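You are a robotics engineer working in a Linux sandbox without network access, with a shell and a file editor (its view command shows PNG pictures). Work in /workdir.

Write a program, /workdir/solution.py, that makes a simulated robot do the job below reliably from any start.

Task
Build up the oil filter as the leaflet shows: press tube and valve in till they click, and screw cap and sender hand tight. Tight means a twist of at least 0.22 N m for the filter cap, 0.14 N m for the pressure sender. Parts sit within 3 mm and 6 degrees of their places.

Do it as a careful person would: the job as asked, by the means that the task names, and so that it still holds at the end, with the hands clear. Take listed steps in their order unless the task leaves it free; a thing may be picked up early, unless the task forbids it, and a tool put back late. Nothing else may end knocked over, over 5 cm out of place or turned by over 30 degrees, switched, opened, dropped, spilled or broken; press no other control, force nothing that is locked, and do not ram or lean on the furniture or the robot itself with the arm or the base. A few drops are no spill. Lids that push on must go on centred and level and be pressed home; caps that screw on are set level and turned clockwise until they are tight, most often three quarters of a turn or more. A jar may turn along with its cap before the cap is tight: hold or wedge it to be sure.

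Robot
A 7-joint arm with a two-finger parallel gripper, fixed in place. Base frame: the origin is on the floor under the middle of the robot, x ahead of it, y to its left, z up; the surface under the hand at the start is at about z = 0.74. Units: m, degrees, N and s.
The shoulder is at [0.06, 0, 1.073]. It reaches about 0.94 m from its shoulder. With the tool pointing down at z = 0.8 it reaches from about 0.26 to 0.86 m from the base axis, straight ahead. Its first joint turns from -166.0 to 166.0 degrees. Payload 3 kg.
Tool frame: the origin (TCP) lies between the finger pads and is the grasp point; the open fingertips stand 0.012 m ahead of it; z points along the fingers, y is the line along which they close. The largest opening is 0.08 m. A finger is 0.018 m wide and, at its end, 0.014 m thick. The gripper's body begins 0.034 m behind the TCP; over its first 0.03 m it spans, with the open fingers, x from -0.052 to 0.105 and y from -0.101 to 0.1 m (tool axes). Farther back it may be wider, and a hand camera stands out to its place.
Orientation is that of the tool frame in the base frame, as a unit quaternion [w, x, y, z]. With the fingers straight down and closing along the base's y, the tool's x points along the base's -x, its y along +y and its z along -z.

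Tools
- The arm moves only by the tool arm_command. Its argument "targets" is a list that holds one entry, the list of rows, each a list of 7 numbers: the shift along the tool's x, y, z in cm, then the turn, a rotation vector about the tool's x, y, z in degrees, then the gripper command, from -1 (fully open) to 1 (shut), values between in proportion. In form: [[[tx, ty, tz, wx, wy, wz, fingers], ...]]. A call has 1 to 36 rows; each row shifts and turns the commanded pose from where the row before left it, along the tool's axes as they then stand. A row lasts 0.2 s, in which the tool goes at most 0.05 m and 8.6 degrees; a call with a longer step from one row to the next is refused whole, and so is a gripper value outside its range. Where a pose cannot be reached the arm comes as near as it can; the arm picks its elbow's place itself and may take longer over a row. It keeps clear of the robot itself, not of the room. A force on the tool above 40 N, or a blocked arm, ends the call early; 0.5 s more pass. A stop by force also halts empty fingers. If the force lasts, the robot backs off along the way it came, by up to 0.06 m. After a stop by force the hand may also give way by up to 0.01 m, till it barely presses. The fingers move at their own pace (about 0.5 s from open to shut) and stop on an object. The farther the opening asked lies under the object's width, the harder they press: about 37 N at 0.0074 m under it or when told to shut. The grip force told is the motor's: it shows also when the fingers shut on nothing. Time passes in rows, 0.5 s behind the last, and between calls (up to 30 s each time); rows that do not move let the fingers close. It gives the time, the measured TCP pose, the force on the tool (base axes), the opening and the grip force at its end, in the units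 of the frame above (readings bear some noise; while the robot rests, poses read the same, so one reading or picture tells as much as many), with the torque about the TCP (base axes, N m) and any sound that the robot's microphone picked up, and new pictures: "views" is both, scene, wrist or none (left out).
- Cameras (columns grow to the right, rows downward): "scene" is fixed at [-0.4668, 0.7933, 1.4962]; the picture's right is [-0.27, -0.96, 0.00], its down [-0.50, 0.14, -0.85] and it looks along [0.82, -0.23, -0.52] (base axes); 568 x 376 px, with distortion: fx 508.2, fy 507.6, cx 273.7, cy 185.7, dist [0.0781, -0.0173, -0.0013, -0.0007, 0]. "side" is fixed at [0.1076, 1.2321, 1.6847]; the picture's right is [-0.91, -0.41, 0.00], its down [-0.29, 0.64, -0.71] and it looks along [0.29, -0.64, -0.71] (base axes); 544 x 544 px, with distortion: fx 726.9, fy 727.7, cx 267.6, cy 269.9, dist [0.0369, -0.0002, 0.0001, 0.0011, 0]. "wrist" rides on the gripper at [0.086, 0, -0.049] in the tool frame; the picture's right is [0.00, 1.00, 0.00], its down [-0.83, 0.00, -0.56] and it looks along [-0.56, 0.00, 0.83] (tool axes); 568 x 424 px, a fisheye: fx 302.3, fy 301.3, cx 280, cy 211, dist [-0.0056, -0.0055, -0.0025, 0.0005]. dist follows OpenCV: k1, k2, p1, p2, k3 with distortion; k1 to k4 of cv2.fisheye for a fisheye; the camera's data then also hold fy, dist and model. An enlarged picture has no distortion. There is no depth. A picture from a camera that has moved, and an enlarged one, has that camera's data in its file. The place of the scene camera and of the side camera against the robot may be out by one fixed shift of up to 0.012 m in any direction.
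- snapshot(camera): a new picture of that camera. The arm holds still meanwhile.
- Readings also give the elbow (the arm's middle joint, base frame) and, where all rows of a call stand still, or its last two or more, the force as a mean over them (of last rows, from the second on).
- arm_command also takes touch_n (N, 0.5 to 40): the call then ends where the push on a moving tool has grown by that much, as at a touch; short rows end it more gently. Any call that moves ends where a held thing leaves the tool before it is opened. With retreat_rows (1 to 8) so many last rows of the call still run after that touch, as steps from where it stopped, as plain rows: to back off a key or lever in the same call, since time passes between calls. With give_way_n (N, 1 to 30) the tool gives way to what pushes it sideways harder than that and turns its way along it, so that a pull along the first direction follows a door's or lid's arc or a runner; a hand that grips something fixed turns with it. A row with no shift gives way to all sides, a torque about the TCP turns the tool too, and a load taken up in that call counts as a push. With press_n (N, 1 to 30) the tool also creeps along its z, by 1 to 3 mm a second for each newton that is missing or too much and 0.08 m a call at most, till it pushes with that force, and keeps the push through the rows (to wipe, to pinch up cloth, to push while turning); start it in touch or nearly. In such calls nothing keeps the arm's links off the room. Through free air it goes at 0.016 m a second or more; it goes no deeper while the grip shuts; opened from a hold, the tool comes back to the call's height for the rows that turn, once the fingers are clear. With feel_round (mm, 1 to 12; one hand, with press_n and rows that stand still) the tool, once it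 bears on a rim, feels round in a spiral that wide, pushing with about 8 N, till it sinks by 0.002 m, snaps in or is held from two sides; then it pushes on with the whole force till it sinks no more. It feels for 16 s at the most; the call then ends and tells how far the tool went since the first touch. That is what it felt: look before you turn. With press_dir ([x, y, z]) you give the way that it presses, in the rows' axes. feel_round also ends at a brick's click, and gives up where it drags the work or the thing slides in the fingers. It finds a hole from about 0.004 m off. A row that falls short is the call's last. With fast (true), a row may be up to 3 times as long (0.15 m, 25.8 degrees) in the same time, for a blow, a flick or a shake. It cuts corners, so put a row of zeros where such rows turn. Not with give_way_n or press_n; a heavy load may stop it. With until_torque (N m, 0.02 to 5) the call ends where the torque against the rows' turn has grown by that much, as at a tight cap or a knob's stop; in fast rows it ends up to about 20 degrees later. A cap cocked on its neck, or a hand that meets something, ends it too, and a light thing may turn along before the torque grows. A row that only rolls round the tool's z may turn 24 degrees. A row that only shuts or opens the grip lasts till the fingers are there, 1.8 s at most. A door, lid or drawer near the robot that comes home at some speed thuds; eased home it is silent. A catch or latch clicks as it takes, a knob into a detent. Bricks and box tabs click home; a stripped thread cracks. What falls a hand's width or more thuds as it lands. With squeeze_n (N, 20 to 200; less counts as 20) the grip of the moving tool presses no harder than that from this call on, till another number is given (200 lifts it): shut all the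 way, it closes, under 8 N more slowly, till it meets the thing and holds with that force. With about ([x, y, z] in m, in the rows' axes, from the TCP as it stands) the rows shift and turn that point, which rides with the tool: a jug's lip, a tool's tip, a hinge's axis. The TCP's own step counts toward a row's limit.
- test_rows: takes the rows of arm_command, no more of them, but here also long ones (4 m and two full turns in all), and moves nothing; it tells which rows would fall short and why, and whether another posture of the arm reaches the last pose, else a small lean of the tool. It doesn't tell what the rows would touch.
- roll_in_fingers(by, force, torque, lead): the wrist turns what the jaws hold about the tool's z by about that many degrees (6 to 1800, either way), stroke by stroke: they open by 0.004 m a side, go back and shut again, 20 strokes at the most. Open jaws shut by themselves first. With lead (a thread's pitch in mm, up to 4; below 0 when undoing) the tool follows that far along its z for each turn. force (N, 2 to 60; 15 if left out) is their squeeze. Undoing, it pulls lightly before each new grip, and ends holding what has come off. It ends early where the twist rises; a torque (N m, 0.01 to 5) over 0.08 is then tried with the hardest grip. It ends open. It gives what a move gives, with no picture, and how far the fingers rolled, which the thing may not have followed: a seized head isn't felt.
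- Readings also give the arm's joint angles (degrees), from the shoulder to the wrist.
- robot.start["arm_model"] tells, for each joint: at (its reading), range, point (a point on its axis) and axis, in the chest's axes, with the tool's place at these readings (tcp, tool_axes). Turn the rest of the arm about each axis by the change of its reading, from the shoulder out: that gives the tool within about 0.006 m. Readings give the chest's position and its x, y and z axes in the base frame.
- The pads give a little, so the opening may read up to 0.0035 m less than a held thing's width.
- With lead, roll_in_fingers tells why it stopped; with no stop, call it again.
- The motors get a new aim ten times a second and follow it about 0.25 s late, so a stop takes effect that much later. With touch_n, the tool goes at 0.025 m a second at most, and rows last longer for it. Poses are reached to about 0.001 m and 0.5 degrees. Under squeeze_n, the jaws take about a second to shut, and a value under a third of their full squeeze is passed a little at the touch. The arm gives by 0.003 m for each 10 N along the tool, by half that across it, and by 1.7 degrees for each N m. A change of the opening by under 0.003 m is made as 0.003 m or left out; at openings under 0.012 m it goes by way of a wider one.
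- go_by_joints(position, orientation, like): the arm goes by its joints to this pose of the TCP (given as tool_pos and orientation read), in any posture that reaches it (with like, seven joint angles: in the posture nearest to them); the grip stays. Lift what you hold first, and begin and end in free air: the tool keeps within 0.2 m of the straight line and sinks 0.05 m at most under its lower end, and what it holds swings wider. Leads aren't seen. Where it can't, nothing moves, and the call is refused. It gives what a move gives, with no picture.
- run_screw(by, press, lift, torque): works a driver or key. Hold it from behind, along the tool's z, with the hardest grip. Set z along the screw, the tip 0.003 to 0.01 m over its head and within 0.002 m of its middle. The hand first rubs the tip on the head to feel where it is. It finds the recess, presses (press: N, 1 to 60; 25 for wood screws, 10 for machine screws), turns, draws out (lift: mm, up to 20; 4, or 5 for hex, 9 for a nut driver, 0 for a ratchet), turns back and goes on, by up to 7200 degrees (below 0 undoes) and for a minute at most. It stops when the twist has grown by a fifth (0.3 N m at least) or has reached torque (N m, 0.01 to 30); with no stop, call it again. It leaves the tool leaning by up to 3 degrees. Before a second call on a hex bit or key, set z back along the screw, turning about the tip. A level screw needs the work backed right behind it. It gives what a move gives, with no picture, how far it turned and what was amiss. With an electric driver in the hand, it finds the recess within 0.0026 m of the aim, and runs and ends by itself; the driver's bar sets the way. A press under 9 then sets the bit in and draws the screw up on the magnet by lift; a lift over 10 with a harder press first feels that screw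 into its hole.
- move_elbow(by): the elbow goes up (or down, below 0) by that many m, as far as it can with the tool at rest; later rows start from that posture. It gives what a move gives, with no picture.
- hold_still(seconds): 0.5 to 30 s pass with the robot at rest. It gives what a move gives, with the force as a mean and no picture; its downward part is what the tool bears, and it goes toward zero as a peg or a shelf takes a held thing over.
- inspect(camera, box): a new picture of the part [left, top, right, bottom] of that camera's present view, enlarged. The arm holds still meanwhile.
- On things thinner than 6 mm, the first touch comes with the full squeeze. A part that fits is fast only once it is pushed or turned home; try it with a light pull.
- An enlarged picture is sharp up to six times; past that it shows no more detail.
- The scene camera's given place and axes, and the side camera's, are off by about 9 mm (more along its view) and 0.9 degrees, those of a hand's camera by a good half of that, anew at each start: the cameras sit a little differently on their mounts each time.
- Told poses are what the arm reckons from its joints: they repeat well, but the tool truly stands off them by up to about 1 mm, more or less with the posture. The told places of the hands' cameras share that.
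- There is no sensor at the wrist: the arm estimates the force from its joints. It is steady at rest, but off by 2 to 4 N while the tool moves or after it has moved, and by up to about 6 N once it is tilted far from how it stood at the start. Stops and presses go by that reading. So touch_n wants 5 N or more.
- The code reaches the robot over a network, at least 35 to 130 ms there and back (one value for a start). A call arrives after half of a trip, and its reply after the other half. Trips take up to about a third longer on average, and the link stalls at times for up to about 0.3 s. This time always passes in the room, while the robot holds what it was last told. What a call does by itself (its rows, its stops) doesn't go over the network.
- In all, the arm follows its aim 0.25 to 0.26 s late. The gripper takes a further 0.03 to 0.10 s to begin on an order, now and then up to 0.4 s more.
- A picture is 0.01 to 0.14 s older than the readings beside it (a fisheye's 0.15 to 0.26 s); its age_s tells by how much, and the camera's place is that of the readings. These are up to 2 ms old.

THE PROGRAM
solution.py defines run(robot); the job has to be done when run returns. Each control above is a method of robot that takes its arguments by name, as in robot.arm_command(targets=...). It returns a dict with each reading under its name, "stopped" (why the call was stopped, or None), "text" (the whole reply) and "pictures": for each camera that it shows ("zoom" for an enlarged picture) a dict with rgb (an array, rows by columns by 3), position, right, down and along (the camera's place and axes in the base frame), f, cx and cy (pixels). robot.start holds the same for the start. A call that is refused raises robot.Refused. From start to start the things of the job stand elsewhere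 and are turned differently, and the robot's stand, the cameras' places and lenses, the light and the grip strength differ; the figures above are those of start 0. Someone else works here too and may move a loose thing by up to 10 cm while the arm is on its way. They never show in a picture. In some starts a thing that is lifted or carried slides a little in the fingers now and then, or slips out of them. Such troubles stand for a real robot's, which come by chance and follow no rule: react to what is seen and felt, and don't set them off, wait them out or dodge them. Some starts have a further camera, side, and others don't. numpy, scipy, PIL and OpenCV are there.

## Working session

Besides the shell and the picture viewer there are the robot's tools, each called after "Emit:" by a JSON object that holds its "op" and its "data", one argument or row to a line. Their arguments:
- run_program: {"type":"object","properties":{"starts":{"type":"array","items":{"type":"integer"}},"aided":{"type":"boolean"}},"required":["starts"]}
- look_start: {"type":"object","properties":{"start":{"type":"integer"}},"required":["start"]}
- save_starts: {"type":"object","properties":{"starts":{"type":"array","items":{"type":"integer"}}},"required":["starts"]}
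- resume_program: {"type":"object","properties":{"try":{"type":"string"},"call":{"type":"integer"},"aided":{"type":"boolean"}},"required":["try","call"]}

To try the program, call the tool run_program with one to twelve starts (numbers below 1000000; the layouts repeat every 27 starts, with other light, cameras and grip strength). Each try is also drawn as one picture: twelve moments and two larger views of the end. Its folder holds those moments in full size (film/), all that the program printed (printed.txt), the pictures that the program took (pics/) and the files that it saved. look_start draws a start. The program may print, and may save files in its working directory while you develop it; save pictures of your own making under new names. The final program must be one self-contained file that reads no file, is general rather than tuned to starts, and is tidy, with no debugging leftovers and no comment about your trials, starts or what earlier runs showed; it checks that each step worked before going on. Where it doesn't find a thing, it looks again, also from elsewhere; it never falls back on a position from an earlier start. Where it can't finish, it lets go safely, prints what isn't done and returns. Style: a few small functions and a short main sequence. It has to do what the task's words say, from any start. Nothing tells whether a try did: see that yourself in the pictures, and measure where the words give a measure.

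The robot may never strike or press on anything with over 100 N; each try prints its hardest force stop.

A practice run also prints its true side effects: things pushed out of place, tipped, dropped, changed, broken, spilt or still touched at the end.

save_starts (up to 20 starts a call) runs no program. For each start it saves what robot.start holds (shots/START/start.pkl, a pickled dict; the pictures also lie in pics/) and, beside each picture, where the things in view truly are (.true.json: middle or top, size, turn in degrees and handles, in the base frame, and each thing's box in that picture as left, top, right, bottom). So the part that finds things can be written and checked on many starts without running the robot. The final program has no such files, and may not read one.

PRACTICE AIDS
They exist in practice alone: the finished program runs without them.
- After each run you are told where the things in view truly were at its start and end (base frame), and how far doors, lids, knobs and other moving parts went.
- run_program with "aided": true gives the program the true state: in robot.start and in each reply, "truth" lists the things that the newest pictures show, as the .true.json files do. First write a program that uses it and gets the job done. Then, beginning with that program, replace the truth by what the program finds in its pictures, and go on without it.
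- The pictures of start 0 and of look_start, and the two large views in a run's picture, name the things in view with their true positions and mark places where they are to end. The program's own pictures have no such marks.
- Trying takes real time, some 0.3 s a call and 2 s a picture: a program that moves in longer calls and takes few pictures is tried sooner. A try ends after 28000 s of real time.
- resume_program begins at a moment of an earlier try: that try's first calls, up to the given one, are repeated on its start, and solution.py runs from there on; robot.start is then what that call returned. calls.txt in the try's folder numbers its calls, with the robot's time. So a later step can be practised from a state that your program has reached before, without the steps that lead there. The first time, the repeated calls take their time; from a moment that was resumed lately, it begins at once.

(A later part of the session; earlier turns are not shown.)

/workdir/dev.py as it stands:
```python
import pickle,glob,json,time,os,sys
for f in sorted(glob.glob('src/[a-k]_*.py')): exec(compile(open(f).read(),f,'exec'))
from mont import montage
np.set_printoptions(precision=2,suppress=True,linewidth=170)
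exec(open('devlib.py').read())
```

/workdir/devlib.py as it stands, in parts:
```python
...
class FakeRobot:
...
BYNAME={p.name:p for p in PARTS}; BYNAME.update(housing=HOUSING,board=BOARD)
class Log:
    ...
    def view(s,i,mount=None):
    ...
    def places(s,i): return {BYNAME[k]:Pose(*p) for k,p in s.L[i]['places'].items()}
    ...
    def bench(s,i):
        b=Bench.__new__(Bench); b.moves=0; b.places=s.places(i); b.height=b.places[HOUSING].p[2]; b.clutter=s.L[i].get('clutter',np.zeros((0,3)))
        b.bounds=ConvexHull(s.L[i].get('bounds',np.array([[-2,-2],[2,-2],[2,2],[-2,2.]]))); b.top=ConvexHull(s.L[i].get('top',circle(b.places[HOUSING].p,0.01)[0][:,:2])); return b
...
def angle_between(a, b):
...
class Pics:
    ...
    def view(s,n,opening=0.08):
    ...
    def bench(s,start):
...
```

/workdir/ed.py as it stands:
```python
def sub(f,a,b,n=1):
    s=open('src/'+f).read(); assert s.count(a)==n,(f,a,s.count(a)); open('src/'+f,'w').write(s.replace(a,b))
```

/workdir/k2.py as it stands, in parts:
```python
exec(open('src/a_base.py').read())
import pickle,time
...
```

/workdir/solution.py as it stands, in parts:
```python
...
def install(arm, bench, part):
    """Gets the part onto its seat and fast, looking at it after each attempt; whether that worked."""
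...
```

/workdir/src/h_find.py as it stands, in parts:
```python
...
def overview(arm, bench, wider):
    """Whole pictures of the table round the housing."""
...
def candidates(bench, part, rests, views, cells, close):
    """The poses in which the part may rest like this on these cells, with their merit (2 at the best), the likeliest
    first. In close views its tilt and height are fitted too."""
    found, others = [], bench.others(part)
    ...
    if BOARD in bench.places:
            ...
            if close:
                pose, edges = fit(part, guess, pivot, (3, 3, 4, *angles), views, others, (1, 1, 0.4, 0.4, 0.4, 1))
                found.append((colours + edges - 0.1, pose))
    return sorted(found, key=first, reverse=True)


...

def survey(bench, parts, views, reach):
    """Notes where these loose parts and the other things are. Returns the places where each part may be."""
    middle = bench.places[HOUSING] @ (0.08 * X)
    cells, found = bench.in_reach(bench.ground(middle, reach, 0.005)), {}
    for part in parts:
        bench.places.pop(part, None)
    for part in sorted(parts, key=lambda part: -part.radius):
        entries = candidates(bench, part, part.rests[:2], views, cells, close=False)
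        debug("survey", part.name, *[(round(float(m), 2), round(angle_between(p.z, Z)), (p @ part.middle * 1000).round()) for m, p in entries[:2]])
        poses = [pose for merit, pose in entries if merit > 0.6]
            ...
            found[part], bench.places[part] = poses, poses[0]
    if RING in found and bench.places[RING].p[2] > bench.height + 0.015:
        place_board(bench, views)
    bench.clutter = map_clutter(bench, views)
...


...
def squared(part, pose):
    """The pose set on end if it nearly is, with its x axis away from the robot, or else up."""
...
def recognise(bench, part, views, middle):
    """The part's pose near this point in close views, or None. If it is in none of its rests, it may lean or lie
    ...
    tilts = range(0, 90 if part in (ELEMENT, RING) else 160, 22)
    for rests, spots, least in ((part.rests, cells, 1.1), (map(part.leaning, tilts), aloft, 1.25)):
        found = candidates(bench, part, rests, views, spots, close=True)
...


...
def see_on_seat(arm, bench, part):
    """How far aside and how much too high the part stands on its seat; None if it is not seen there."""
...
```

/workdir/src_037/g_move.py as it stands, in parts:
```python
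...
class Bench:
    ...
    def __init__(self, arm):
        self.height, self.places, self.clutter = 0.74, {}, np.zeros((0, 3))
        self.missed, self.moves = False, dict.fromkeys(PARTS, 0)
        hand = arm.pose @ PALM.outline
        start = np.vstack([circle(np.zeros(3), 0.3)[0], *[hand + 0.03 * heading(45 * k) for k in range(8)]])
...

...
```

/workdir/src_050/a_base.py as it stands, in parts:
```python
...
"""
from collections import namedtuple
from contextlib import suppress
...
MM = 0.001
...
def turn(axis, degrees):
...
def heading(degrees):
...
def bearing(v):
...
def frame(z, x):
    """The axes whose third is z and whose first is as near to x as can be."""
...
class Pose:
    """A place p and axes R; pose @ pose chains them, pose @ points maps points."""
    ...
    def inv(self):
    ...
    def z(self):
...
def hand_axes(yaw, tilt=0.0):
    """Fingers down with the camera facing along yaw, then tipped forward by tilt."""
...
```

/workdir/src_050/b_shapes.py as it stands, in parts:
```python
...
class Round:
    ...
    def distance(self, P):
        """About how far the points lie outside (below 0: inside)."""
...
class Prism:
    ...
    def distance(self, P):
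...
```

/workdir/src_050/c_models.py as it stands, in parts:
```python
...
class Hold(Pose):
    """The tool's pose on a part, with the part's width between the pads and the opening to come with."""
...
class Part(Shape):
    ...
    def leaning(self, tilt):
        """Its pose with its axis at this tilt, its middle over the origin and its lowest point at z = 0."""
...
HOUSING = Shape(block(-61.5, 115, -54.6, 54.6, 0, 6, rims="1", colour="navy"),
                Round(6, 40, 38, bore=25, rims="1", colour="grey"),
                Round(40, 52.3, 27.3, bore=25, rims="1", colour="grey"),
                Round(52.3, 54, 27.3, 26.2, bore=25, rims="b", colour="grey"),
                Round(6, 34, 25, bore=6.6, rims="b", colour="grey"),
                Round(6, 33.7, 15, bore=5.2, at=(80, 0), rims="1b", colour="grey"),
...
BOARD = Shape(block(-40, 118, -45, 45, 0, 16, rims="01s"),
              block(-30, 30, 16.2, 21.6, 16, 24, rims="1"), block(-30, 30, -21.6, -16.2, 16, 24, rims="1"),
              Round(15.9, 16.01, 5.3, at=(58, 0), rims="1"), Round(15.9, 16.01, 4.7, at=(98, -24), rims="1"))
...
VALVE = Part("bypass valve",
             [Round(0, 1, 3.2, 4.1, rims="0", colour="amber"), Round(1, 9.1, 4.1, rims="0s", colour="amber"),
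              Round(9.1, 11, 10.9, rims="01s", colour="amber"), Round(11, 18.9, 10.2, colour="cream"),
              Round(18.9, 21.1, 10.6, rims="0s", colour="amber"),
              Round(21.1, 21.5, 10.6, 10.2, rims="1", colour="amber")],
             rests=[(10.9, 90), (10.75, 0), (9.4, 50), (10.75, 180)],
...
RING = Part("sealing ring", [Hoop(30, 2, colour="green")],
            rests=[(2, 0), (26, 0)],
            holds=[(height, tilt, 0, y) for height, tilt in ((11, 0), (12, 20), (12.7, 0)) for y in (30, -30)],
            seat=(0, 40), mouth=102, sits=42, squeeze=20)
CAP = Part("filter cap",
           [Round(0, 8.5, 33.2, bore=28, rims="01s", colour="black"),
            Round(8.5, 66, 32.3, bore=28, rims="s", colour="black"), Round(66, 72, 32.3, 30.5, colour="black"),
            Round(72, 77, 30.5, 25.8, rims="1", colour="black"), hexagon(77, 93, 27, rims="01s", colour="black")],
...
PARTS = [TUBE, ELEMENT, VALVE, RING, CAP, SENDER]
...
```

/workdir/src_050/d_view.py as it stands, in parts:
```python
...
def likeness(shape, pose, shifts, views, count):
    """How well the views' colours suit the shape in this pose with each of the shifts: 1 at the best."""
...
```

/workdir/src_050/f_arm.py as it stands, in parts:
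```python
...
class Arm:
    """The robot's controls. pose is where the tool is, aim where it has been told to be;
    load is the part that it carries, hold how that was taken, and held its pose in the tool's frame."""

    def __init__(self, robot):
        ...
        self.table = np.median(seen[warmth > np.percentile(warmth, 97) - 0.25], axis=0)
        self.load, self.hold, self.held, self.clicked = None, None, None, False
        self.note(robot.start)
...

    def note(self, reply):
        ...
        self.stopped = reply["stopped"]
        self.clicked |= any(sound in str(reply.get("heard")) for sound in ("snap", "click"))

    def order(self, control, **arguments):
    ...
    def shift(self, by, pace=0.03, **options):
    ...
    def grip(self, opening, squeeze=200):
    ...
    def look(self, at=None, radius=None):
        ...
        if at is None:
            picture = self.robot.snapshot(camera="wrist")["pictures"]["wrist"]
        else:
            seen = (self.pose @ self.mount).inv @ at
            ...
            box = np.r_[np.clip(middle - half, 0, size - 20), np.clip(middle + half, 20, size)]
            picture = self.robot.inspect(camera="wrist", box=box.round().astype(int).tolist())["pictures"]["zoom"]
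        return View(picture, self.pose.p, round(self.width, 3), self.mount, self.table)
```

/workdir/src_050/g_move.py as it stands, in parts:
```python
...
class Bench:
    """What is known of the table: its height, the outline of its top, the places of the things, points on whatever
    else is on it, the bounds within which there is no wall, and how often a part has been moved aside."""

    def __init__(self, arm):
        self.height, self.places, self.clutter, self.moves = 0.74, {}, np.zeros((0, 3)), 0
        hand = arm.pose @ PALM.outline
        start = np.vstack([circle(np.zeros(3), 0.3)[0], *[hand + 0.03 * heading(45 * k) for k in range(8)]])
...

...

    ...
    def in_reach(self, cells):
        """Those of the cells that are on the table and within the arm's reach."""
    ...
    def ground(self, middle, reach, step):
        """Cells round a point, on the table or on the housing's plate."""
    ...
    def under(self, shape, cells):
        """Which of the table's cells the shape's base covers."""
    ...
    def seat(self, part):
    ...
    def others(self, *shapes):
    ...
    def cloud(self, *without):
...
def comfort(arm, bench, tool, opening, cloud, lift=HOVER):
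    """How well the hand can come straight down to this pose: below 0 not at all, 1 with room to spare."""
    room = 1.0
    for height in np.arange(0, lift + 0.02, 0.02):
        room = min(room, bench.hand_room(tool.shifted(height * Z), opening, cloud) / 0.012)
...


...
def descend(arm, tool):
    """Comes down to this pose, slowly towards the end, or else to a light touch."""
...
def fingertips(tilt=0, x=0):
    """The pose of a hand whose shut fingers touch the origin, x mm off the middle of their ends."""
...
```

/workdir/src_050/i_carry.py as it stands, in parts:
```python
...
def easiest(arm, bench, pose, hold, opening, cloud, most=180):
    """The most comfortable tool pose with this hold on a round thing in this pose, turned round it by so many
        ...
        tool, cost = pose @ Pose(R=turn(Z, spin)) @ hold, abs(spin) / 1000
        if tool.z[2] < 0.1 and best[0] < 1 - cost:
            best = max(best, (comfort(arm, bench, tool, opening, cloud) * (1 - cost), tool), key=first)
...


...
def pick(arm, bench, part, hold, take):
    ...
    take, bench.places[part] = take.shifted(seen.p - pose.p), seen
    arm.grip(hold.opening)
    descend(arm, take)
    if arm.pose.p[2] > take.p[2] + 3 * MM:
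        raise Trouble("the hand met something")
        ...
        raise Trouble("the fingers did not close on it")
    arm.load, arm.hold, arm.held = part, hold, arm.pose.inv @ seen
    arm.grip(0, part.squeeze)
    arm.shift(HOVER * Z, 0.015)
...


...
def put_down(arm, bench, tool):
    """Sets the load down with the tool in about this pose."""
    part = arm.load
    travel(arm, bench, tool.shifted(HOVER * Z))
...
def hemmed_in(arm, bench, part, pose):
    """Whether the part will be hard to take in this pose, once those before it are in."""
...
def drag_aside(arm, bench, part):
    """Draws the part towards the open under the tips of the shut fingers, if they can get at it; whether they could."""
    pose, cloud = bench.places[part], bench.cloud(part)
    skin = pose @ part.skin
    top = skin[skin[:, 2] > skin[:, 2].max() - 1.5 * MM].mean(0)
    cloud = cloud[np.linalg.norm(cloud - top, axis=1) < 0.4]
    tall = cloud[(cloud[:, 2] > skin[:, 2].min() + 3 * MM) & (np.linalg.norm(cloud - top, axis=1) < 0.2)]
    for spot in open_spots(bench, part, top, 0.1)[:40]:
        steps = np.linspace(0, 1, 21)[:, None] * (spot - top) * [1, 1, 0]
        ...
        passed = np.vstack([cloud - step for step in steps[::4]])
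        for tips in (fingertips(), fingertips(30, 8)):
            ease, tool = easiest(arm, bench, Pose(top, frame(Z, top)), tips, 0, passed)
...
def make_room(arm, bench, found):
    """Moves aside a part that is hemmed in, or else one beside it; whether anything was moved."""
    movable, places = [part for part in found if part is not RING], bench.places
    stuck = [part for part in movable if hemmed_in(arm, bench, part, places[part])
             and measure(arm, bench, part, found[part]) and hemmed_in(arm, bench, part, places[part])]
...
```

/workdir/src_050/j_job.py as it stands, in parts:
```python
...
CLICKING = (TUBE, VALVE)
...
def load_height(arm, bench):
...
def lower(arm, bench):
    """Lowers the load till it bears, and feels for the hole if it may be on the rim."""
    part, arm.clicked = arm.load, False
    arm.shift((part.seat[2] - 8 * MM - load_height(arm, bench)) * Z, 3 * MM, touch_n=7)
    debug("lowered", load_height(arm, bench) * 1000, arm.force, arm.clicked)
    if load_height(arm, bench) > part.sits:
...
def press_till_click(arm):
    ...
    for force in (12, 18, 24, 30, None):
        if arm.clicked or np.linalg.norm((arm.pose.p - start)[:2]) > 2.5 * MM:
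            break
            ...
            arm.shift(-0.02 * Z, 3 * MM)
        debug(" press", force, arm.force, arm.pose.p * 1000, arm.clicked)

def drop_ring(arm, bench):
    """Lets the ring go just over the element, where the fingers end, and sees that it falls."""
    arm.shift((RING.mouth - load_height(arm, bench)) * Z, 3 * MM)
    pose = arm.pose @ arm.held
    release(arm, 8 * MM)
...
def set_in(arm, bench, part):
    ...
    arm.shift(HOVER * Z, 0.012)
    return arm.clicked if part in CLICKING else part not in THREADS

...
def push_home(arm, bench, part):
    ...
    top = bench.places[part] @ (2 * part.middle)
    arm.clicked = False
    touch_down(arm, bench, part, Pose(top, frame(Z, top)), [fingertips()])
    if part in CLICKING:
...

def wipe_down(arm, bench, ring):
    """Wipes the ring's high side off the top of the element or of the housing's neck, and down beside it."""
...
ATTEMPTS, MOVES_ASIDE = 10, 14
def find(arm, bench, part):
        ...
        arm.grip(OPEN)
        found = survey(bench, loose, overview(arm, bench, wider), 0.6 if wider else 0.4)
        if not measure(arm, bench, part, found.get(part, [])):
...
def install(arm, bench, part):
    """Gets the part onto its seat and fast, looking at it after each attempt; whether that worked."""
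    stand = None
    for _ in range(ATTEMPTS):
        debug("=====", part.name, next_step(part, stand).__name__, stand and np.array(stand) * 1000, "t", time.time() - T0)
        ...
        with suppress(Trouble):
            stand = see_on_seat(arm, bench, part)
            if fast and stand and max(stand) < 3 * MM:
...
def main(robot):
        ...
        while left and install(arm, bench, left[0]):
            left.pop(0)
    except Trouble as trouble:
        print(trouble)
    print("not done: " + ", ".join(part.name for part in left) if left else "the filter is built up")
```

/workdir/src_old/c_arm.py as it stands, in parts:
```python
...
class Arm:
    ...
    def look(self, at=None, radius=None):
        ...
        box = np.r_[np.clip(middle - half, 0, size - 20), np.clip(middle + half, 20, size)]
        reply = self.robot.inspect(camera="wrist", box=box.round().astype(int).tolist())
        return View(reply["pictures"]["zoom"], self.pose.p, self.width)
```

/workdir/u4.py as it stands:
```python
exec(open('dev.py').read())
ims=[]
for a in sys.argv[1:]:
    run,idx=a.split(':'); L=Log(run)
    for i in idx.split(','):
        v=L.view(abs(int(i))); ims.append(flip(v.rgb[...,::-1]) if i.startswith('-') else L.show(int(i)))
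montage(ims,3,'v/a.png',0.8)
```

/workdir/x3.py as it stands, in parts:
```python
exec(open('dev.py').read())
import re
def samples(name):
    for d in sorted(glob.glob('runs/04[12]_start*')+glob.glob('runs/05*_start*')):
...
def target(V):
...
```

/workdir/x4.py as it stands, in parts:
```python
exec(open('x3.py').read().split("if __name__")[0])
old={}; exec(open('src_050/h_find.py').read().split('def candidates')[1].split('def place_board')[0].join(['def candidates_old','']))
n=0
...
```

```bash
cd /workdir; for d in runs/04[12]_* runs/050_*; do r=$(grep -o "clings [0-9.-]*\|wipe_down \[[^]]*\]\|seat sealing ring [0-9.]* [0-9.-]* \[[^]]*\] [0-9.]*" $d/debug.txt | sed 's/seat sealing ring [0-9.]* [0-9.-]* \[[^]]*\]/tilt/; s/wipe_down/W/;s/clings/c/' | head -9 | tr '\n' ' '); [ -n "$r" ] && echo "$(basename $d) $r"; done; grep -h "seat bypass valve 0.[7-9]" runs/04[12]_*/debug.txt runs/050_*/debug.txt | sed 's/.*seat bypass valve [0-9.]* [0-9.]* //; s/ERR.*//' | tr '\n' ';'
```

```text
041_start12 c 0.01 tilt 15.917 W [ 2.75 17.59] tilt 0.827 
041_start14 tilt 0.721 tilt 0.373 tilt 0.993 tilt 1.125 tilt 8.058 tilt 7.529 tilt 5.974 tilt 1.075 tilt 1.443 
041_start18 tilt 0.367 tilt 7.783 tilt 8.4 tilt 0.367 tilt 8.15 tilt 8.789 tilt 8.012 tilt 0.226 tilt 7.999 
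041_start19 tilt 8.666 tilt 7.861 tilt 0.748 tilt 0.564 tilt 0.575 tilt 7.087 tilt 0.339 tilt 0.65 tilt 7.254 
041_start25 tilt 9.219 tilt 1.754 tilt 3.143 tilt 13.164 tilt 4.69 tilt 0.419 tilt 2.214 tilt 3.57 tilt 10.231 
041_start32 tilt 8.59 tilt 9.711 tilt 8.114 tilt 9.118 tilt 9.278 tilt 8.888 tilt 9.09 tilt 10.24 tilt 10.201 
041_start33 tilt 9.213 tilt 6.949 tilt 0.262 tilt 0.708 tilt 8.174 tilt 8.037 tilt 5.891 tilt 0.541 tilt 0.2 
041_start35 tilt 8.028 tilt 0.807 tilt 9.357 tilt 0.402 tilt 6.068 tilt 5.481 tilt 8.848 tilt 1.007 tilt 0.239 
042_start13 c 0.002 tilt 0.199 
042_start15 c 0.009 tilt 0.185 
042_start28 c 0.002 tilt 0.466 
042_start41 c 0.001 tilt 0.455 
042_start45 c 0.002 tilt 12.308 W [ 2.27 14.45] tilt 9.388 W [ 1.  11.5] tilt 0.477 
042_start46 c 0.004 tilt 0.571 
042_start49 c 0.005 tilt 13.757 W [ 3.4  16.04] tilt 0.513 
042_start52 c 0.003 tilt 13.981 W [ 1.16 14.57] tilt 9.997 W [ 0.47 11.46] tilt 0.564 
042_start59 c 0.002 tilt 0.391 
042_start62 c 0.078 tilt 0.981 tilt 7.241 tilt 6.924 tilt 10.108 tilt 0.679 tilt 7.449 tilt 6.365 tilt 9.411 
050_start276 c 0.005 tilt 11.196 W [ 1.09 12.64] tilt 13.476 W [ 0.8  14.47] tilt 0.285 
050_start403 c 0.006 tilt 0.266 
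050_start415 c 0.001 tilt 0.474 
050_start420 c 0.002 tilt 0.313 
050_start424 c 0.002 tilt 0.511 
050_start425 tilt 40.227 tilt 49.918 tilt 50.031 tilt 40.989 tilt 44.657 tilt 51.119 tilt 50.33 tilt 48.751 tilt 50.12 
050_start430 c 0.002 tilt 1.93 
050_start438 c 0.004 tilt 11.027 W [ 0.75 12.38] tilt 11.658 W [ 0.79 12.46] tilt 0.673 
050_start446 c 0.934 c 0.937 c 0.948 c 0.96 c 0.938 c -0.001 tilt 11.933 W [ 1.54 12.39] tilt 9.955 
050_start453 c 0.007 tilt 0.508 
050_start459 c 0.002 tilt 0.612 
[ 0.92  0.81 -0.15] 0.192 ;[ 0.75  0.63 -0.51] 4.685 ;[0.88 0.68 0.01] 3.355 ;[-0.18  0.12 -0.08] 4.951 ;[-0.92  0.3   0.49] 0.203 ;[-0.05  0.05  0.9 ] 3.623 ;[0.07 0.16 0.07] 1.085 ;[-0.15 -0.04  0.9 ] 0.298 ;[-0.91  0.54  1.3 ] 0.413 ;[-0.16  0.15  0.6 ] 0.583 ;[0.43 0.6  0.18] 4.673 ;[-0.1   0.97  0.8 ] 6.214 ;[ 0.48  0.95 -0.44] 1.391 ;[-0.86 -0.14  2.32] 0.437 ;[-0.08 -0.09  0.58] 1.002 ;[0.16 0.03 0.36] 0.271 ;[ -8.02 -11.01   6.8 ] 4.783 ;[ 0.3   0.34 -0.21] 0.353 ;[ 0.02 -0.75  0.84] 0.439 ;  [pic 124 close_views]  [pic 125 close_views]seat bypass valve 0.884 -0.085 [ -0.23   0.07 -13.99] 8.472 ;  [pic 150 close_views]  [pic 151 close_views]seat bypass valve 0.787 -0.126 [ -0.63  -1.55 -14.29] 12.315 ;  [pic 202 close_views]  [pic 203 close_views]seat bypass valve 0.787 -0.079 [ -1.03  -1.82 -11.93] 11.998 ;  [pic 219 close_views]  [pic 220 close_views]seat bypass valve 0.727 -0.077 [ -0.16  -0.29 -13.25] 8.541 ;  [pic 248 close_views]  [pic 249 close_views]seat bypass valve 0.739 -0.087 [ -0.54  -0.03 -13.27] 8.275 ;  [pic 259 close_views]  [pic 260 close_views]seat bypass valve 0.752 -0.093 [ -0.77  -0.96 -12.71] 10.281 ;  [pic 305 close_views]  [pic 306 close_views]seat bypass valve 0.741 -0.118 [ -0.48  -1.41 -13.81] 12.226 ;  [pic 316 close_views]  [pic 317 close_views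]seat bypass valve 0.829 -0.051 [ -0.46  -0.58 -11.64] 5.176 ;[0.07 0.08 0.89] 0.067 ;[-0.1   0.61 -0.44] 3.277  -93.067;[ 0.64  1.06 -0.94] 5.877  -132.56;[0.19 0.22 0.22] 0.719  -168.724;[0.96 0.23 0.29] 2.644  -171.057;[ 0.09 -0.25 -1.02] 1.028  168.974;[ 0.14  0.22 -0.09] 0.531  172.283;[-0.03 -0.55  1.03] 5.756  -132.441;[0.13 0.07 0.37] 4.301  -105.902;[ 0.8  -0.05  0.2 ] 0.899  -118.19;[0.2  0.11 0.1 ] 0.785  -129.392;[0.77 0.23 0.03] 1.74  -161.068;
```

```bash
cd /workdir; python - <<'E'
exec(open('ed.py').read())
# D: catches
sub('f_arm.py','''    load is the part that it carries, hold how that was taken, and held its pose in the tool's frame."""''',
'''    load is the part that it carries, hold how that was taken, and held its pose in the tool's frame;
    open_catches counts the clicks that are still to be heard."""''')
sub('f_arm.py','self.load, self.hold, self.held, self.clicked = None, None, None, False','self.load, self.hold, self.held, self.open_catches = None, None, None, 0')
sub('f_arm.py','''        self.clicked |= any(sound in str(reply.get("heard")) for sound in ("snap", "click"))
''','''        self.listen(reply)

    def listen(self, reply):
        for sound in re.findall("snap|click|pop", str(reply.get("heard"))):
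            self.open_catches = max(0, self.open_catches + (1 if sound == "pop" else -1))
''')
sub('a_base.py','from collections import namedtuple','import re\nfrom collections import namedtuple')
sub('f_arm.py','''            picture = self.robot.snapshot(camera="wrist")["pictures"]["wrist"]
''','''            reply = self.robot.snapshot(camera="wrist")
''')
sub('f_arm.py','''            picture = self.robot.inspect(camera="wrist", box=box.round().astype(int).tolist())["pictures"]["zoom"]
''','''            reply = self.robot.inspect(camera="wrist", box=box.round().astype(int).tolist())
        self.listen(reply)
        picture = reply["pictures"]["wrist" if at is None else "zoom"]
''')
sub('j_job.py','part, arm.clicked = arm.load, False','part = arm.load')
sub('j_job.py','arm.force, arm.clicked)','arm.force, arm.open_catches)')
sub('j_job.py','if arm.clicked or np','if not arm.open_catches or np')
sub('j_job.py','* 1000, arm.clicked)','* 1000, arm.open_catches)')
sub('j_job.py','return arm.clicked if part','return not arm.open_catches if part')
sub('j_job.py','    arm.clicked = False\n','')
sub('j_job.py','''    stand = None
    for _ in range(ATTEMPTS):''','''    stand = bench.stands.get(part)
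    arm.open_catches += part in CLICKING and not stand
    for _ in range(ATTEMPTS):''')
sub('j_job.py','stand = see_on_seat(arm, bench, part)','stand = bench.stands[part] = see_on_seat(arm, bench, part)')
sub('j_job.py','''            left.pop(0)
    except Trouble as trouble:
        print(trouble)
''','''            if left.pop(0) is RING and arm.open_catches:
                left.insert(0, VALVE)  # a catch has let go: press again before the cap covers it
    except Trouble as trouble:
        print(trouble)
    if arm.open_catches:
        print("the tube or the valve has not been heard to click home")
''')
sub('j_job.py','''    """Lets the ring go just over the element, where the fingers end, and sees that it falls."""
    arm.shift((RING.mouth - load_height(arm, bench)) * Z, 3 * MM)
''','''    """Lets the ring go just over the element, with the fingers clear of the valve, and sees that it falls."""
    outward = heading(bearing(arm.pose.p - bench.seat(RING).p))
    arm.shift((RING.mouth - load_height(arm, bench)) * Z + 1.5 * MM * outward, 3 * MM)
''')
# A: missed grips
sub('g_move.py','''    """What is known of the table: its height, the outline of its top, the places of the things, points on whatever
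    else is on it, the bounds within which there is no wall, and how often a part has been moved aside."""
''','''    """What is known of the table: its height, the outline of its top, the places of the things, points on whatever
    else is on it, and the bounds within which there is no wall. Of the work: how the parts stand on their seats,
    how often one has been moved aside, and the tool's poses in which a grip has failed."""
''')
sub('g_move.py','''        self.height, self.places, self.clutter, self.moves = 0.74, {}, np.zeros((0, 3)), 0
''','''        self.height, self.places, self.clutter = 0.74, {}, np.zeros((0, 3))
        self.stands, self.moves, self.misses = {}, 0, []
''')
sub('g_move.py','''    room = 1.0
    for height''','''    if any(np.linalg.norm(tool.p - miss.p) < 5 * MM and tool.z @ miss.z > 0.96
           and abs(tool.R[:, 1] @ miss.R[:, 1]) > 0.96 for miss in bench.misses):
        return -1.0
    room = 1.0
    for height''')
sub('i_carry.py','''    arm.grip(hold.opening)
    descend(arm, take)
''','''    bench.misses.append(take)
    arm.grip(hold.opening)
    descend(arm, take)
''')
sub('i_carry.py','''    arm.load, arm.hold, arm.held = part, hold, arm.pose.inv @ seen
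''','''    bench.misses.remove(take)
    arm.load, arm.hold, arm.held = part, hold, arm.pose.inv @ seen
''')
# B: a ring that leans
sub('i_carry.py','if tool.z[2] < 0.1 and best[0] < 1 - cost:','if tool.z[2] < 0.1 and abs(tool.R[2, 1]) < 0.55 and best[0] < 1 - cost:')
sub('c_models.py','''            seat=(0, 40), mouth=102, sits=42, squeeze=20)
''','''            seat=(0, 40), mouth=102, sits=42, squeeze=20)
RING.spare_holds = [Hold(RING, Pose(np.array([0, y, 2]) * MM, hand_axes(0, tilt)) @ Pose(-7 * MM * Z))
                    for tilt in (-20, -40, -60, -80) for y in (30, -30)]
''')
sub('i_carry.py','''    movable, places = [part for part in found if part is not RING], bench.places
''','''    places = bench.places
    movable = [part for part in found if part is not RING or places[RING].z[2] < 0.95]
''')
sub('h_find.py','''def survey(bench, parts, views, reach):
    """Notes where these loose parts and the other things are. Returns the places where each part may be."""
    middle = bench.places[HOUSING] @ (0.08 * X)
    cells, found = bench.in_reach(bench.ground(middle, reach, 0.005)), {}
''','''def survey(bench, parts, views, wider):
    """Notes where these loose parts and the other things are. Returns the places where each part may be.
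    The wider search goes farther out, and allows that the first part leans on something."""
    middle = bench.places[HOUSING] @ (0.08 * X)
    cells, found = bench.in_reach(bench.ground(middle, 0.6 if wider else 0.4, 0.005)), {}
''')
sub('h_find.py','''        entries = candidates(bench, part, part.rests[:2], views, cells, close=False)
''','''        leans = [part.leaning(tilt) for tilt in (25, 45, 65) if wider and part is parts[0]]
        entries = candidates(bench, part, part.rests[:2] + leans, views, cells, close=False)
''')
sub('h_find.py','''    if RING in found and bench.places[RING].p[2] > bench.height + 0.015:
''','''    ring = bench.places.get(RING)
    if BOARD not in bench.places and RING in found and ring.p[2] > bench.height + 0.015 and ring.z[2] > 0.99:
''')
sub('j_job.py','overview(arm, bench, wider), 0.6 if wider else 0.4)','overview(arm, bench, wider), wider)')
E
sed -i 's/b.moves=0; /b.moves=0; b.misses=[]; b.stands={}; /' devlib.py
grep -h "^plan" runs/04[12]*/debug.txt runs/050*/debug.txt | head -0
cat > x6.py <<'E'
exec(open('dev.py').read())
# leaning rings round the housing: which can be taken?
for run,i in (('050_start425',62),('050_start446',None),('050_start453',None),('050_start420',None)):
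    L=Log(run); i=i or [k for k,d in enumerate(L.L) if d['tag']=='pick' ][3]
    b=L.bench(i); arm=Arm(FakeRobot(int(run[9:]))); H=b.places[HOUSING]; b.places.pop(RING,None); cloud=b.cloud(RING); print(run,[ {v:k for k,v in BYNAME.items()}[p] for p in b.places])
    for tilt in (25,45,60,75):
        row=[]
        for az in range(0,360,45):
            for r in np.arange(0.16,0.02,-0.001):
                c=H@(r*heading(az)); low=c+0.03*np.cos(np.radians(tilt))*(H.R@heading(az)); c[2]=b.height+0.006*b.under(HOUSING,low[None])[0]
                pose=Pose(c,H.R@turn(Z,az))@RING.leaning(tilt)
                if min(s.distance(p.inv@(pose@RING.skin)).min() for s,p in b.others(RING))<-0.0005: break
            sq=squared(RING,pose)
            e1=max(easiest(arm,b,sq,h,h.opening,cloud)[0] for h in RING.holds); e2=max(easiest(arm,b,sq,h,h.opening,cloud)[0] for h in RING.spare_holds)
            row.append('%3d %.1f/%.1f'%(r*1e3,e1,e2))
        print(tilt,' | '.join(row),flush=True)
E
timeout 550 python x6.py
```

```text
050_start425 ['housing', 'centre tube', 'board', 'filter element', 'bypass valve', 'filter cap', 'pressure sender']
25 123 0.9/1.0 |  83 1.0/1.0 |  68 1.0/0.8 |  66 0.4/0.5 | 160 0.9/0.8 | 159 1.0/0.8 |  68 0.8/0.8 |  83 0.9/1.0
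45  97 0.3/0.0 |  80 0.9/1.0 |  49 0.8/0.6 |  60 0.7/0.4 | 160 0.8/0.6 | 160 0.9/1.0 |  49 0.3/0.4 |  80 0.8/1.0
60 102 0.8/0.8 |  83 0.8/1.0 |  41 0.4/0.0 |  66 0.8/0.6 | 160 0.8/1.0 | 156 0.8/1.0 |  41 0.0/0.0 |  83 0.8/1.0
75 108 0.4/1.0 |  87 0.8/1.0 |  48 0.0/0.8 |  74 0.8/0.6 | 160 0.8/1.0 | 153 0.8/1.0 |  48 0.0/0.9 |  87 0.3/1.0
050_start446 ['housing', 'centre tube', 'board', 'filter element', 'filter cap', 'pressure sender', 'bypass valve']
25 123 0.9/1.0 |  83 0.9/1.0 |  68 0.8/0.8 |  66 0.2/0.0 |  73 1.0/0.0 |  66 1.0/0.8 |  68 1.0/0.8 |  83 1.0/1.0
45  97 0.3/0.0 |  80 0.9/1.0 |  49 0.0/0.0 |  60 0.0/0.3 |  49 0.8/0.0 |  59 0.8/0.8 |  49 0.8/0.6 |  80 0.9/1.0
60 102 0.8/0.8 |  83 0.0/1.0 |  41 0.0/0.0 |  66 0.0/0.4 |  48 0.8/0.0 |  66 0.8/1.0 |  41 0.2/0.0 |  83 0.8/1.0
75 108 0.2/1.0 |  87 0.0/1.0 |  48 0.0/0.8 |  74 0.0/0.8 |  55 0.2/0.0 |  73 0.8/1.0 |  48 0.0/0.9 |  87 0.8/1.0
050_start453 ['housing', 'centre tube', 'board', 'filter element', 'filter cap', 'pressure sender', 'bypass valve']
25 160 0.9/0.9 |  83 0.8/1.0 |  68 0.8/0.8 |  66 0.8/0.0 |  73 0.9/0.8 |  66 0.9/0.7 | 120 1.0/1.0 |  83 1.0/1.0
45 160 0.9/1.0 |  80 0.5/1.0 |  49 0.0/0.0 |  60 0.5/0.8 |  49 0.8/0.2 |  59 0.8/0.8 | 123 0.9/1.0 |  80 0.9/1.0
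60 160 0.8/1.0 |  83 0.0/1.0 |  41 0.0/0.0 |  66 0.0/1.0 |  48 0.8/0.3 |  66 0.8/1.0 | 129 0.0/1.0 |  83 0.8/1.0
75 160 0.2/1.0 |  87 0.0/1.0 |  48 0.0/0.9 |  74 0.0/1.0 |  55 0.4/0.9 |  73 0.8/1.0 | 134 0.0/1.0 |  87 0.8/1.0
050_start420 ['housing', 'board', 'centre tube', 'filter element', 'filter cap', 'pressure sender', 'bypass valve']
25 123 1.0/1.0 |  83 0.9/1.0 |  68 0.8/0.7 |  66 0.8/0.0 |  73 1.0/0.8 |  66 0.8/0.6 |  68 1.0/0.8 | 160 1.0/1.0
45  97 0.3/0.0 |  80 0.9/1.0 |  49 0.0/0.0 |  60 0.0/0.8 |  49 0.8/0.2 |  59 0.8/0.8 |  49 0.3/0.6 | 160 0.9/1.0
60 102 0.8/1.0 |  83 0.0/1.0 |  41 0.0/0.0 |  66 0.0/1.0 |  48 0.8/0.4 |  66 0.8/1.0 |  41 0.0/0.0 | 160 0.8/1.0
75 108 0.8/1.0 |  87 0.0/1.0 |  48 0.0/0.7 |  74 0.0/1.0 |  55 0.8/1.0 |  73 0.8/1.0 |  48 0.0/0.5 | 160 0.8/1.0
```

```bash
cd /workdir; python - <<'E'
exec(open('ed.py').read())
sub('i_carry.py','''    """Draws the part towards the open under the tips of the shut fingers, if they can get at it; whether they could."""
    pose, cloud = bench.places[part], bench.cloud(part)
    skin = pose @ part.skin
    top = skin[skin[:, 2] > skin[:, 2].max() - 1.5 * MM].mean(0)
''','''    """Draws the part towards the open under the tips of the shut fingers, if they can get at it; whether they could.
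    They bear on its top, or on the low side of a ring that leans."""
    pose, cloud = bench.places[part], bench.cloud(part)
    skin = pose @ part.skin
    spot = skin[skin[:, 2] < skin[:, 2].min() + 5 * MM] if part is RING else skin
    top = spot[spot[:, 2] > spot[:, 2].max() - 1.5 * MM].mean(0)
''')
E
cat > x7.py <<'E'
exec(open('dev.py').read())
class Done(Exception): pass
def touch_with_fingertips(arm,b,tool): raise Done(tool)
def pick(arm,b,part,hold,take): raise Done(take)
for run,i in (('050_start425',62),('050_start446',None),('050_start453',None),('050_start420',None)):
    L=Log(run); i=i or [k for k,d in enumerate(L.L) if d['tag']=='pick' ][3]
    b=L.bench(i); arm=Arm(FakeRobot(int(run[9:]))); H=b.places[HOUSING]; b.places.pop(RING,None); cloud=b.cloud(RING); print(run)
    _debug=debug; debug=lambda *a:None
    for tilt in (45,60):
        row=[]
        for az in (0,60,90,180,270,300):
            for r in np.arange(0.16,0.02,-0.001):
                c=H@(r*heading(az)); low=c+0.03*np.cos(np.radians(tilt))*(H.R@heading(az)); c[2]=b.height+0.006*b.under(HOUSING,low[None])[0]
                pose=Pose(c,H.R@turn(Z,az))@RING.leaning(tilt)
                if min(s.distance(p.inv@(pose@RING.skin)).min() for s,p in b.others(RING))<-0.0005: break
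            b.places[RING]=pose; res='%3d '%(r*1e3)+('H' if hemmed_in(arm,b,RING,pose) else '-')
            if res[-1]=='H':
              for f in (carry_aside,drag_aside):
                try: f(arm,b,RING); res+=' no'
                except Done as d: res+=' %s%d'%(f.__name__[0],angle_between(d.args[0].z,-Z))
            row.append(res)
        print(tilt,' | '.join(row),flush=True)
E
timeout 570 python x7.py
```

```text
050_start425
45  97 - |  57 - |  49 - | 160 - |  49 - | 160 -
60 102 - |  61 - |  41 - | 160 - |  41 H no no | 160 -
050_start446
45  97 - |  57 - |  49 H no no |  49 - |  49 - |  57 -
60 102 - |  61 H no no |  41 H no no |  48 - |  41 H no no |  61 -
050_start453
45 160 - |  57 - |  49 H no no |  49 - | 123 - |  57 -
```

```bash
cd /workdir; python - <<'E'
exec(open('ed.py').read())
sub('i_carry.py','for tips in (fingertips(), fingertips(30, 8)):','for tips in (fingertips(), fingertips(30, 8), fingertips(0, -7)):')
E
cat > x8.py <<'E'
exec(open('dev.py').read())
for run,i in (('050_start425',62),('050_start446',None)):
    L=Log(run); i=i or [k for k,d in enumerate(L.L) if d['tag']=='pick' ][3]
    b=L.bench(i); arm=Arm(FakeRobot(int(run[9:]))); H=b.places[HOUSING]; b.places.pop(RING,None); cloud=b.cloud(RING); print(run)
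    for tilt,az,r in ((60,270,.041),(60,90,.041),(45,90,.049),(60,60,.061)):
        c=H@(r*heading(az)); low=c+0.03*np.cos(np.radians(tilt))*(H.R@heading(az)); c[2]=b.height+0.006*b.under(HOUSING,low[None])[0]
        pose=Pose(c,H.R@turn(Z,az))@RING.leaning(tilt); skin=pose@RING.skin
        spot = skin[skin[:, 2] < skin[:, 2].min() + 5 * MM]; top = spot[spot[:, 2] > spot[:, 2].max() - 1.5 * MM].mean(0)
        print(tilt,az,(H.inv@top*1e3).round(),[round(easiest(arm,b,Pose(top,frame(Z,top)),t,0,cloud)[0],2) for t in (fingertips(),fingertips(30,8),fingertips(0,-7),fingertips(0,7),fingertips(12,-7),fingertips(-12,7),fingertips(12,0),fingertips(-12,0))])
E
timeout 570 python x8.py
```

```text
050_start425
60 270 [  0. -56.   4.] [0.0, 0.0, 0.0, 0.0, 0.0, 0.0, 0.0, 0.0]
60 90 [-0. 56.  4.] [0.0, 0.0, 0.0, 0.0, 0.0, 0.0, 0.0, 0.0]
45 90 [-0. 69.  4.] [0.0, 0.0, 0.0, 0.0, np.float64(0.34), np.float64(0.37), np.float64(0.15), np.float64(0.09)]
60 60 [38. 65.  4.] [0.0, 0.0, np.float64(0.33), np.float64(0.31), np.float64(0.33), np.float64(0.39), np.float64(0.28), np.float64(0.12)]
050_start446
60 270 [  0. -56.   4.] [0.0, 0.0, 0.0, 0.0, 0.0, 0.0, 0.0, 0.0]
60 90 [-0. 56.  4.] [0.0, 0.0, 0.0, 0.0, 0.0, 0.0, 0.0, 0.0]
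45 90 [-0. 69.  4.] [0.0, 0.0, np.float64(0.03), np.float64(0.03), np.float64(0.34), np.float64(0.37), np.float64(0.13), np.float64(0.11)]
60 60 [38. 65.  4.] [0.0, 0.0, np.float64(0.2), np.float64(0.11), np.float64(0.34), np.float64(0.39), np.float64(0.23), np.float64(0.24)]
```

```bash
cd /workdir; python - <<'E'
exec(open('ed.py').read())
sub('i_carry.py','fingertips(0, -7)):','fingertips(-12, 7)):')
E
grep -n "snapshot\|inspect" runs/050_start425/calls.txt | sed -n '50,54p'; cat exp_run.sh; cat > /tmp/body.py <<'E'
    globals()['ATTEMPTS']=4
    print(install(arm, bench, RING), arm.open_catches)
E
python resume.py 050_start425 51 3 0.08 /tmp/body.py; python -c "import ast;ast.parse(open('solution.py').read())"
```

```text
158:158 356.6 s inspect
170:170 377.6 s inspect
172:172 381.1 s inspect
175:175 389.3 s snapshot
177:177 391.8 s snapshot
# usage: exp_run.sh file  -> solution.py whose main is replaced by the file's
cat src/[a-z]_*.py dbg.py $1 > solution.py
```

Emit:
{"op": "resume_program", "data": {
  "try": "050_start425",
  "call": 172
}}

```text
start 425: the program ran to its end; ended at 865 s after 179 calls; force stops 0; side effects: none; picture: runs/051_start425/film.png
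truly, at the start (base frame, m): filter element middle [0.707, 0.194, 0.771], turned -72.0 degrees; sealing ring middle [0.537, -0.176, 0.766], turned -119.0 degrees; centre tube middle [0.635, -0.203, 0.783], turned -119.0 degrees; bypass valve middle [0.679, 0.085, 0.751], turned -107.0 degrees; filter cap middle [0.581, 0.158, 0.773], turned -35.0 degrees; pressure sender middle [0.454, -0.028, 0.751], turned 52.0 degrees; slim relay middle [0.569, 0.394, 0.763], turned -90.0 degrees; cube relay middle [0.569, 0.446, 0.763], turned -90.0 degrees; cube relay middle [0.625, 0.394, 0.763], turned -90.0 degrees; slim relay middle [0.625, 0.446, 0.763], turned -90.0 degrees; relay carrier middle [0.625, 0.42, 0.748], turned -90.0 degrees; fuse puller middle [0.681, 0.394, 0.765], turned -90.0 degrees; cube relay middle [0.681, 0.446, 0.763], turned -90.0 degrees
truly, at the end (base frame, m): filter element middle [0.61, 0.036, 0.807], turned -84.0 degrees; sealing ring middle [0.643, 0.006, 0.773], turned -142.0 degrees; centre tube middle [0.61, 0.035, 0.803], turned -98.0 degrees; bypass valve middle [0.61, 0.035, 0.842], turned -92.0 degrees; filter cap middle [0.581, 0.158, 0.773], turned -35.0 degrees; pressure sender middle [0.454, -0.028, 0.751], turned 52.0 degrees; parts board middle [0.572, -0.196, 0.752], turned -119.0 degrees; leaflet middle [0.915, -0.016, 0.873], turned -92.0 degrees; fuse puller middle [0.681, 0.394, 0.765], turned -90.0 degrees; relay carrier middle [0.625, 0.42, 0.748], turned -90.0 degrees
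sealing ring: the sealing ring was not found
sealing ring: the sealing ring was not found
sealing ring: the sealing ring was not found
sealing ring: the sealing ring was not found
False 0
```

```bash
cd /workdir; cut -c1-260 runs/051_start425/debug.txt | head -24; python u4.py 051_start425:11,12,13,14,-11,-12
```

```text
===== sealing ring set_in None t 323.391
  [pic 0 overview]  [pic 1 overview]  [pic 2 overview]  [pic 3 overview]survey filter cap (1.51, 90, array([583., 158., 773.])) (1.21, 90, array([569., 168., 773.]))
survey sealing ring
survey pressure sender (1.47, 96, array([455., -29., 751.])) (0.98, 96, array([443., -16., 751.]))
  [pic 4 overview]  [pic 5 overview]  [pic 6 overview]  [pic 7 overview]  [pic 8 overview]  [pic 9 overview]  [pic 10 overview]survey filter cap (1.55, 90, array([582., 156., 773.])) (1.23, 90, array([567., 166., 773.]))
survey sealing ring (1.11, 45, array([644.,   8., 770.])) (0.98, 45, array([585., 559., 764.]))
survey pressure sender (1.61, 96, array([454., -29., 751.])) (1.01, 96, array([452., -17., 751.]))
  [pic 11 close_views]  [pic 12 close_views]measure sealing ring [] []
measure sealing ring (1.09, 53) (0.9, 44) (0.85, 55) [643.17   5.77 772.26] 
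  [pic 13 close_views]  [pic 14 close_views]measure sealing ring [] []
measure sealing ring (0.61, 88) (0.59, 88) (0.57, 71) [558.19 558.88 807.05] 
  [pic 15 close_views]  [pic 16 close_views]measure sealing ring [] []
measure sealing ring (1.1, 53) (0.9, 44) (0.77, 66) [643.     5.54 772.43] 
TROUBLE the sealing ring was not found None
  [pic 17 close_views]  [pic 18 close_views]seat sealing ring 0.612 0.02 [-0.87  1.07 26.63] 51.199  91.645
===== sealing ring set_in None t 495.196
  [pic 19 overview]  [pic 20 overview]  [pic 21 overview]  [pic 22 overview]survey filter cap (1.62, 90, array([582., 157., 773.])) (1.22, 90, array([567., 167., 773.]))
survey sealing ring
survey pressure sender (1.61, 96, array([454., -29., 751.])) (1.08, 96, array([443., -16., 751.]))
  [pic 23 overview]  [pic 24 overview]  [pic 25 overview]  [pic 26 overview]  [pic 27 overview]  [pic 28 overview]  [pic 29 overview]survey filter cap (1.59, 90, array([582., 157., 773.])) (1.25, 90, array([568., 167., 773.]))
survey sealing ring (1.06, 45, array([644.,   8., 770.])) (0.87, 45, array([566., 562., 764.]))
survey pressure sender (1.61, 96, array([454., -29., 751.])) (1.02, 96, array([445., -15., 751.]))
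  [pic 30 close_views]  [pic 31 close_views]measure sealing ring [] []
measure sealing ring (0.88, 66) (0.76, 68) (0.65, 88) [634.23   9.16 776.04] 
```

View /workdir/v/a.png

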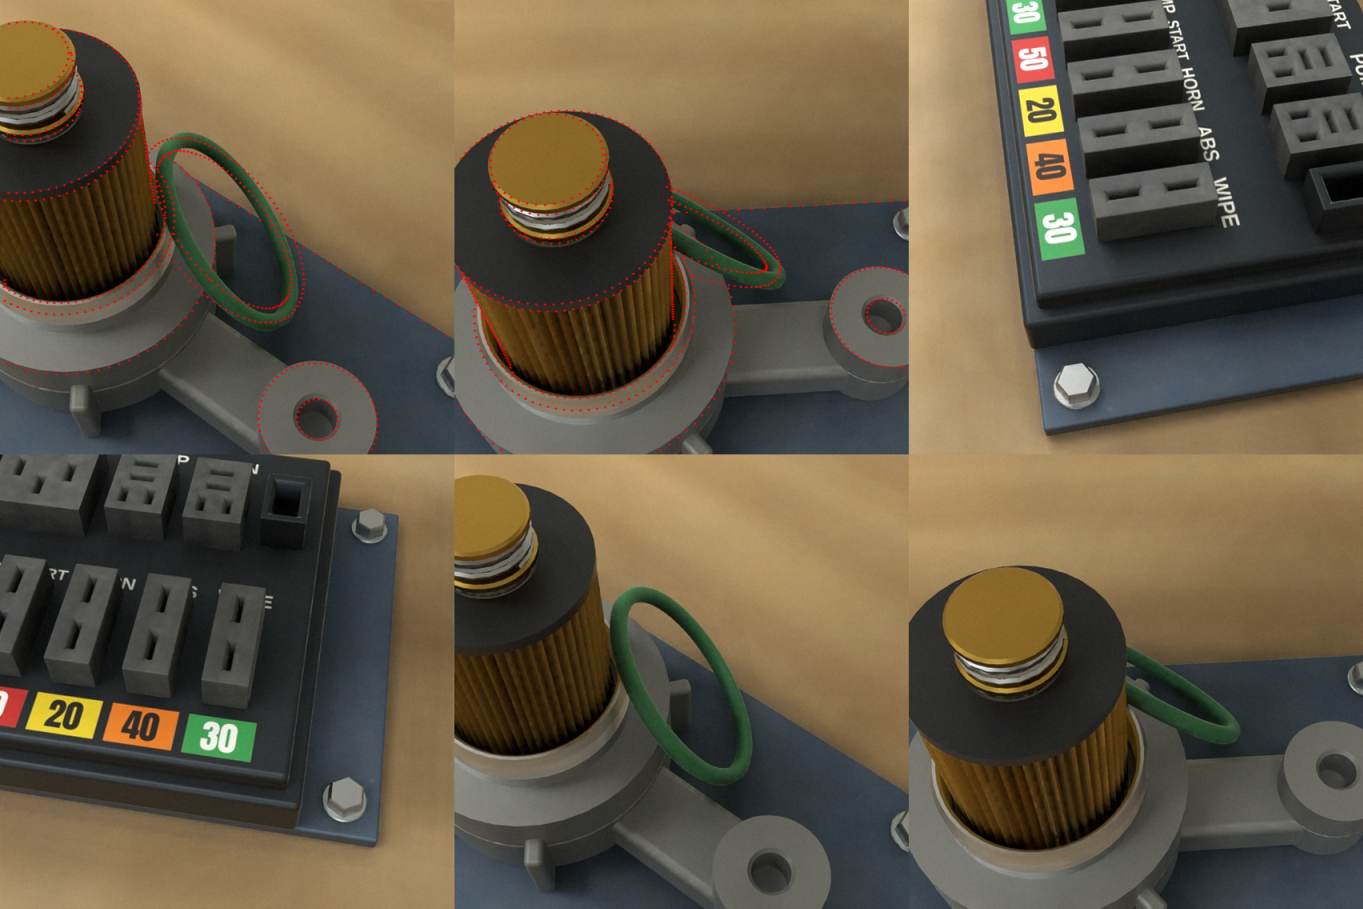

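```bash
cd /workdir; python - <<'E'
exec(open('ed.py').read())
sub('h_find.py','''                found.append((colours + edges - 0.1, pose))
''','''                found.append((max(colours, likeness(part, pose, np.zeros((1, 3)), views, 250)[0]) + edges - 0.1, pose))
''')
E
cat > x9.py <<'E'
exec(open('x3.py').read().split("if __name__")[0])
n=0
for part in PARTS:
  for run,L,idx in samples(part.name):
    if (run[:3],part) not in (('051',RING),) and (run,idx[0]) not in (('050_start424',115),('050_start424',117),('050_start424',26),('042_start46',85)): continue
    n+=1
    if n%2!=int(sys.argv[1]): continue
    V=[L.view(i) for i in idx]; b=L.bench(idx[0]); t=target(V); print(run,idx); recognise(b,part,V,t); sys.stdout.flush()
E
(timeout 570 python x9.py 0 > /tmp/x3a.txt &  timeout 570 python x9.py 1 > /tmp/x3b.txt; wait); cat /tmp/x3a.txt /tmp/x3b.txt | grep -v "\[\] \[\]" | cut -c1-120
```

```text
051_start425 [11, 12]
measure sealing ring (1.24, 52) (0.89, 44) (0.85, 66) [643.15   6.79 772.45] 
051_start425 [15, 16]
measure sealing ring (0.88, 49) (0.8, 44) (0.75, 86) [639.39   8.94 780.79] 
051_start425 [32, 33]
measure sealing ring (0.61, 77) (0.59, 88) (0.53, 66) [557.17 560.91 799.95] 
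051_start425 [49, 50]
measure sealing ring (1.4, 53) (0.85, 66) (0.85, 44) [643.69   6.27 771.32] 
051_start425 [53, 54]
measure sealing ring (1.47, 53) (0.92, 44) (0.73, 74) [642.9    5.72 771.78] 
051_start425 [70, 71]
measure sealing ring (1.47, 53) (0.99, 44) (0.75, 95) [643.19   5.61 772.26] 
042_start46 [85, 86]
measure filter cap (0.46, 86) (0.44, 90) (0.43, 90) [679.62 668.77 766.12] 
measure filter cap (0.48, 132) (0.48, 44) (0.47, 66) [657.18 674.11 781.56] 
050_start424 [117, 118]
measure filter cap (0.83, 90) (0.82, 89) (0.82, 90) [ 52.63 972.82 773.39] 
measure filter cap (0.87, 110) (0.85, 66) (0.83, 44) [ 28.47 940.52 777.78] 
050_start424 [26, 27]
measure bypass valve (0.92, 50) (0.8, 38) (0.78, 50) [643.3  485.44 765.8 ] 
measure bypass valve (0.87, 66) (0.76, 132) (0.75, 88) [643.8  484.74 765.01] 
051_start425 [13, 14]
measure sealing ring (0.62, 77) (0.6, 88) (0.56, 88) [560.8  565.5  806.28] 
051_start425 [30, 31]
measure sealing ring (1.49, 53) (0.89, 44) (0.8, 66) [643.11   5.81 772.42] 
051_start425 [34, 35]
measure sealing ring (1.48, 53) (0.91, 66) (0.89, 66) [643.29   5.98 772.06] 
051_start425 [51, 52]
measure sealing ring (0.65, 88) (0.64, 88) (0.63, 81) [556.2  562.17 807.05] 
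051_start425 [68, 69]
measure sealing ring (1.45, 53) (1.25, 55) (0.92, 44) [642.47   5.62 772.64] 
051_start425 [72, 73]
measure sealing ring (0.59, 88) (0.58, 88) (0.55, 97) [559.07 562.66 800.04] 
050_start424 [115, 116]
measure filter cap (0.89, 90) (0.86, 90) (0.83, 90) [ 27.99 944.74 773.39] 
measure filter cap (0.94, 110) (0.91, 110) (0.84, 66) [ 36.71 941.89 784.78] 
```

```bash
cd /workdir; sed -i 's/aloft, 1.25))/aloft, 1.2))/' src/h_find.py; python resume.py 050_start425 51 3 0.08 /tmp/body.py
```

```text
(no output)
```

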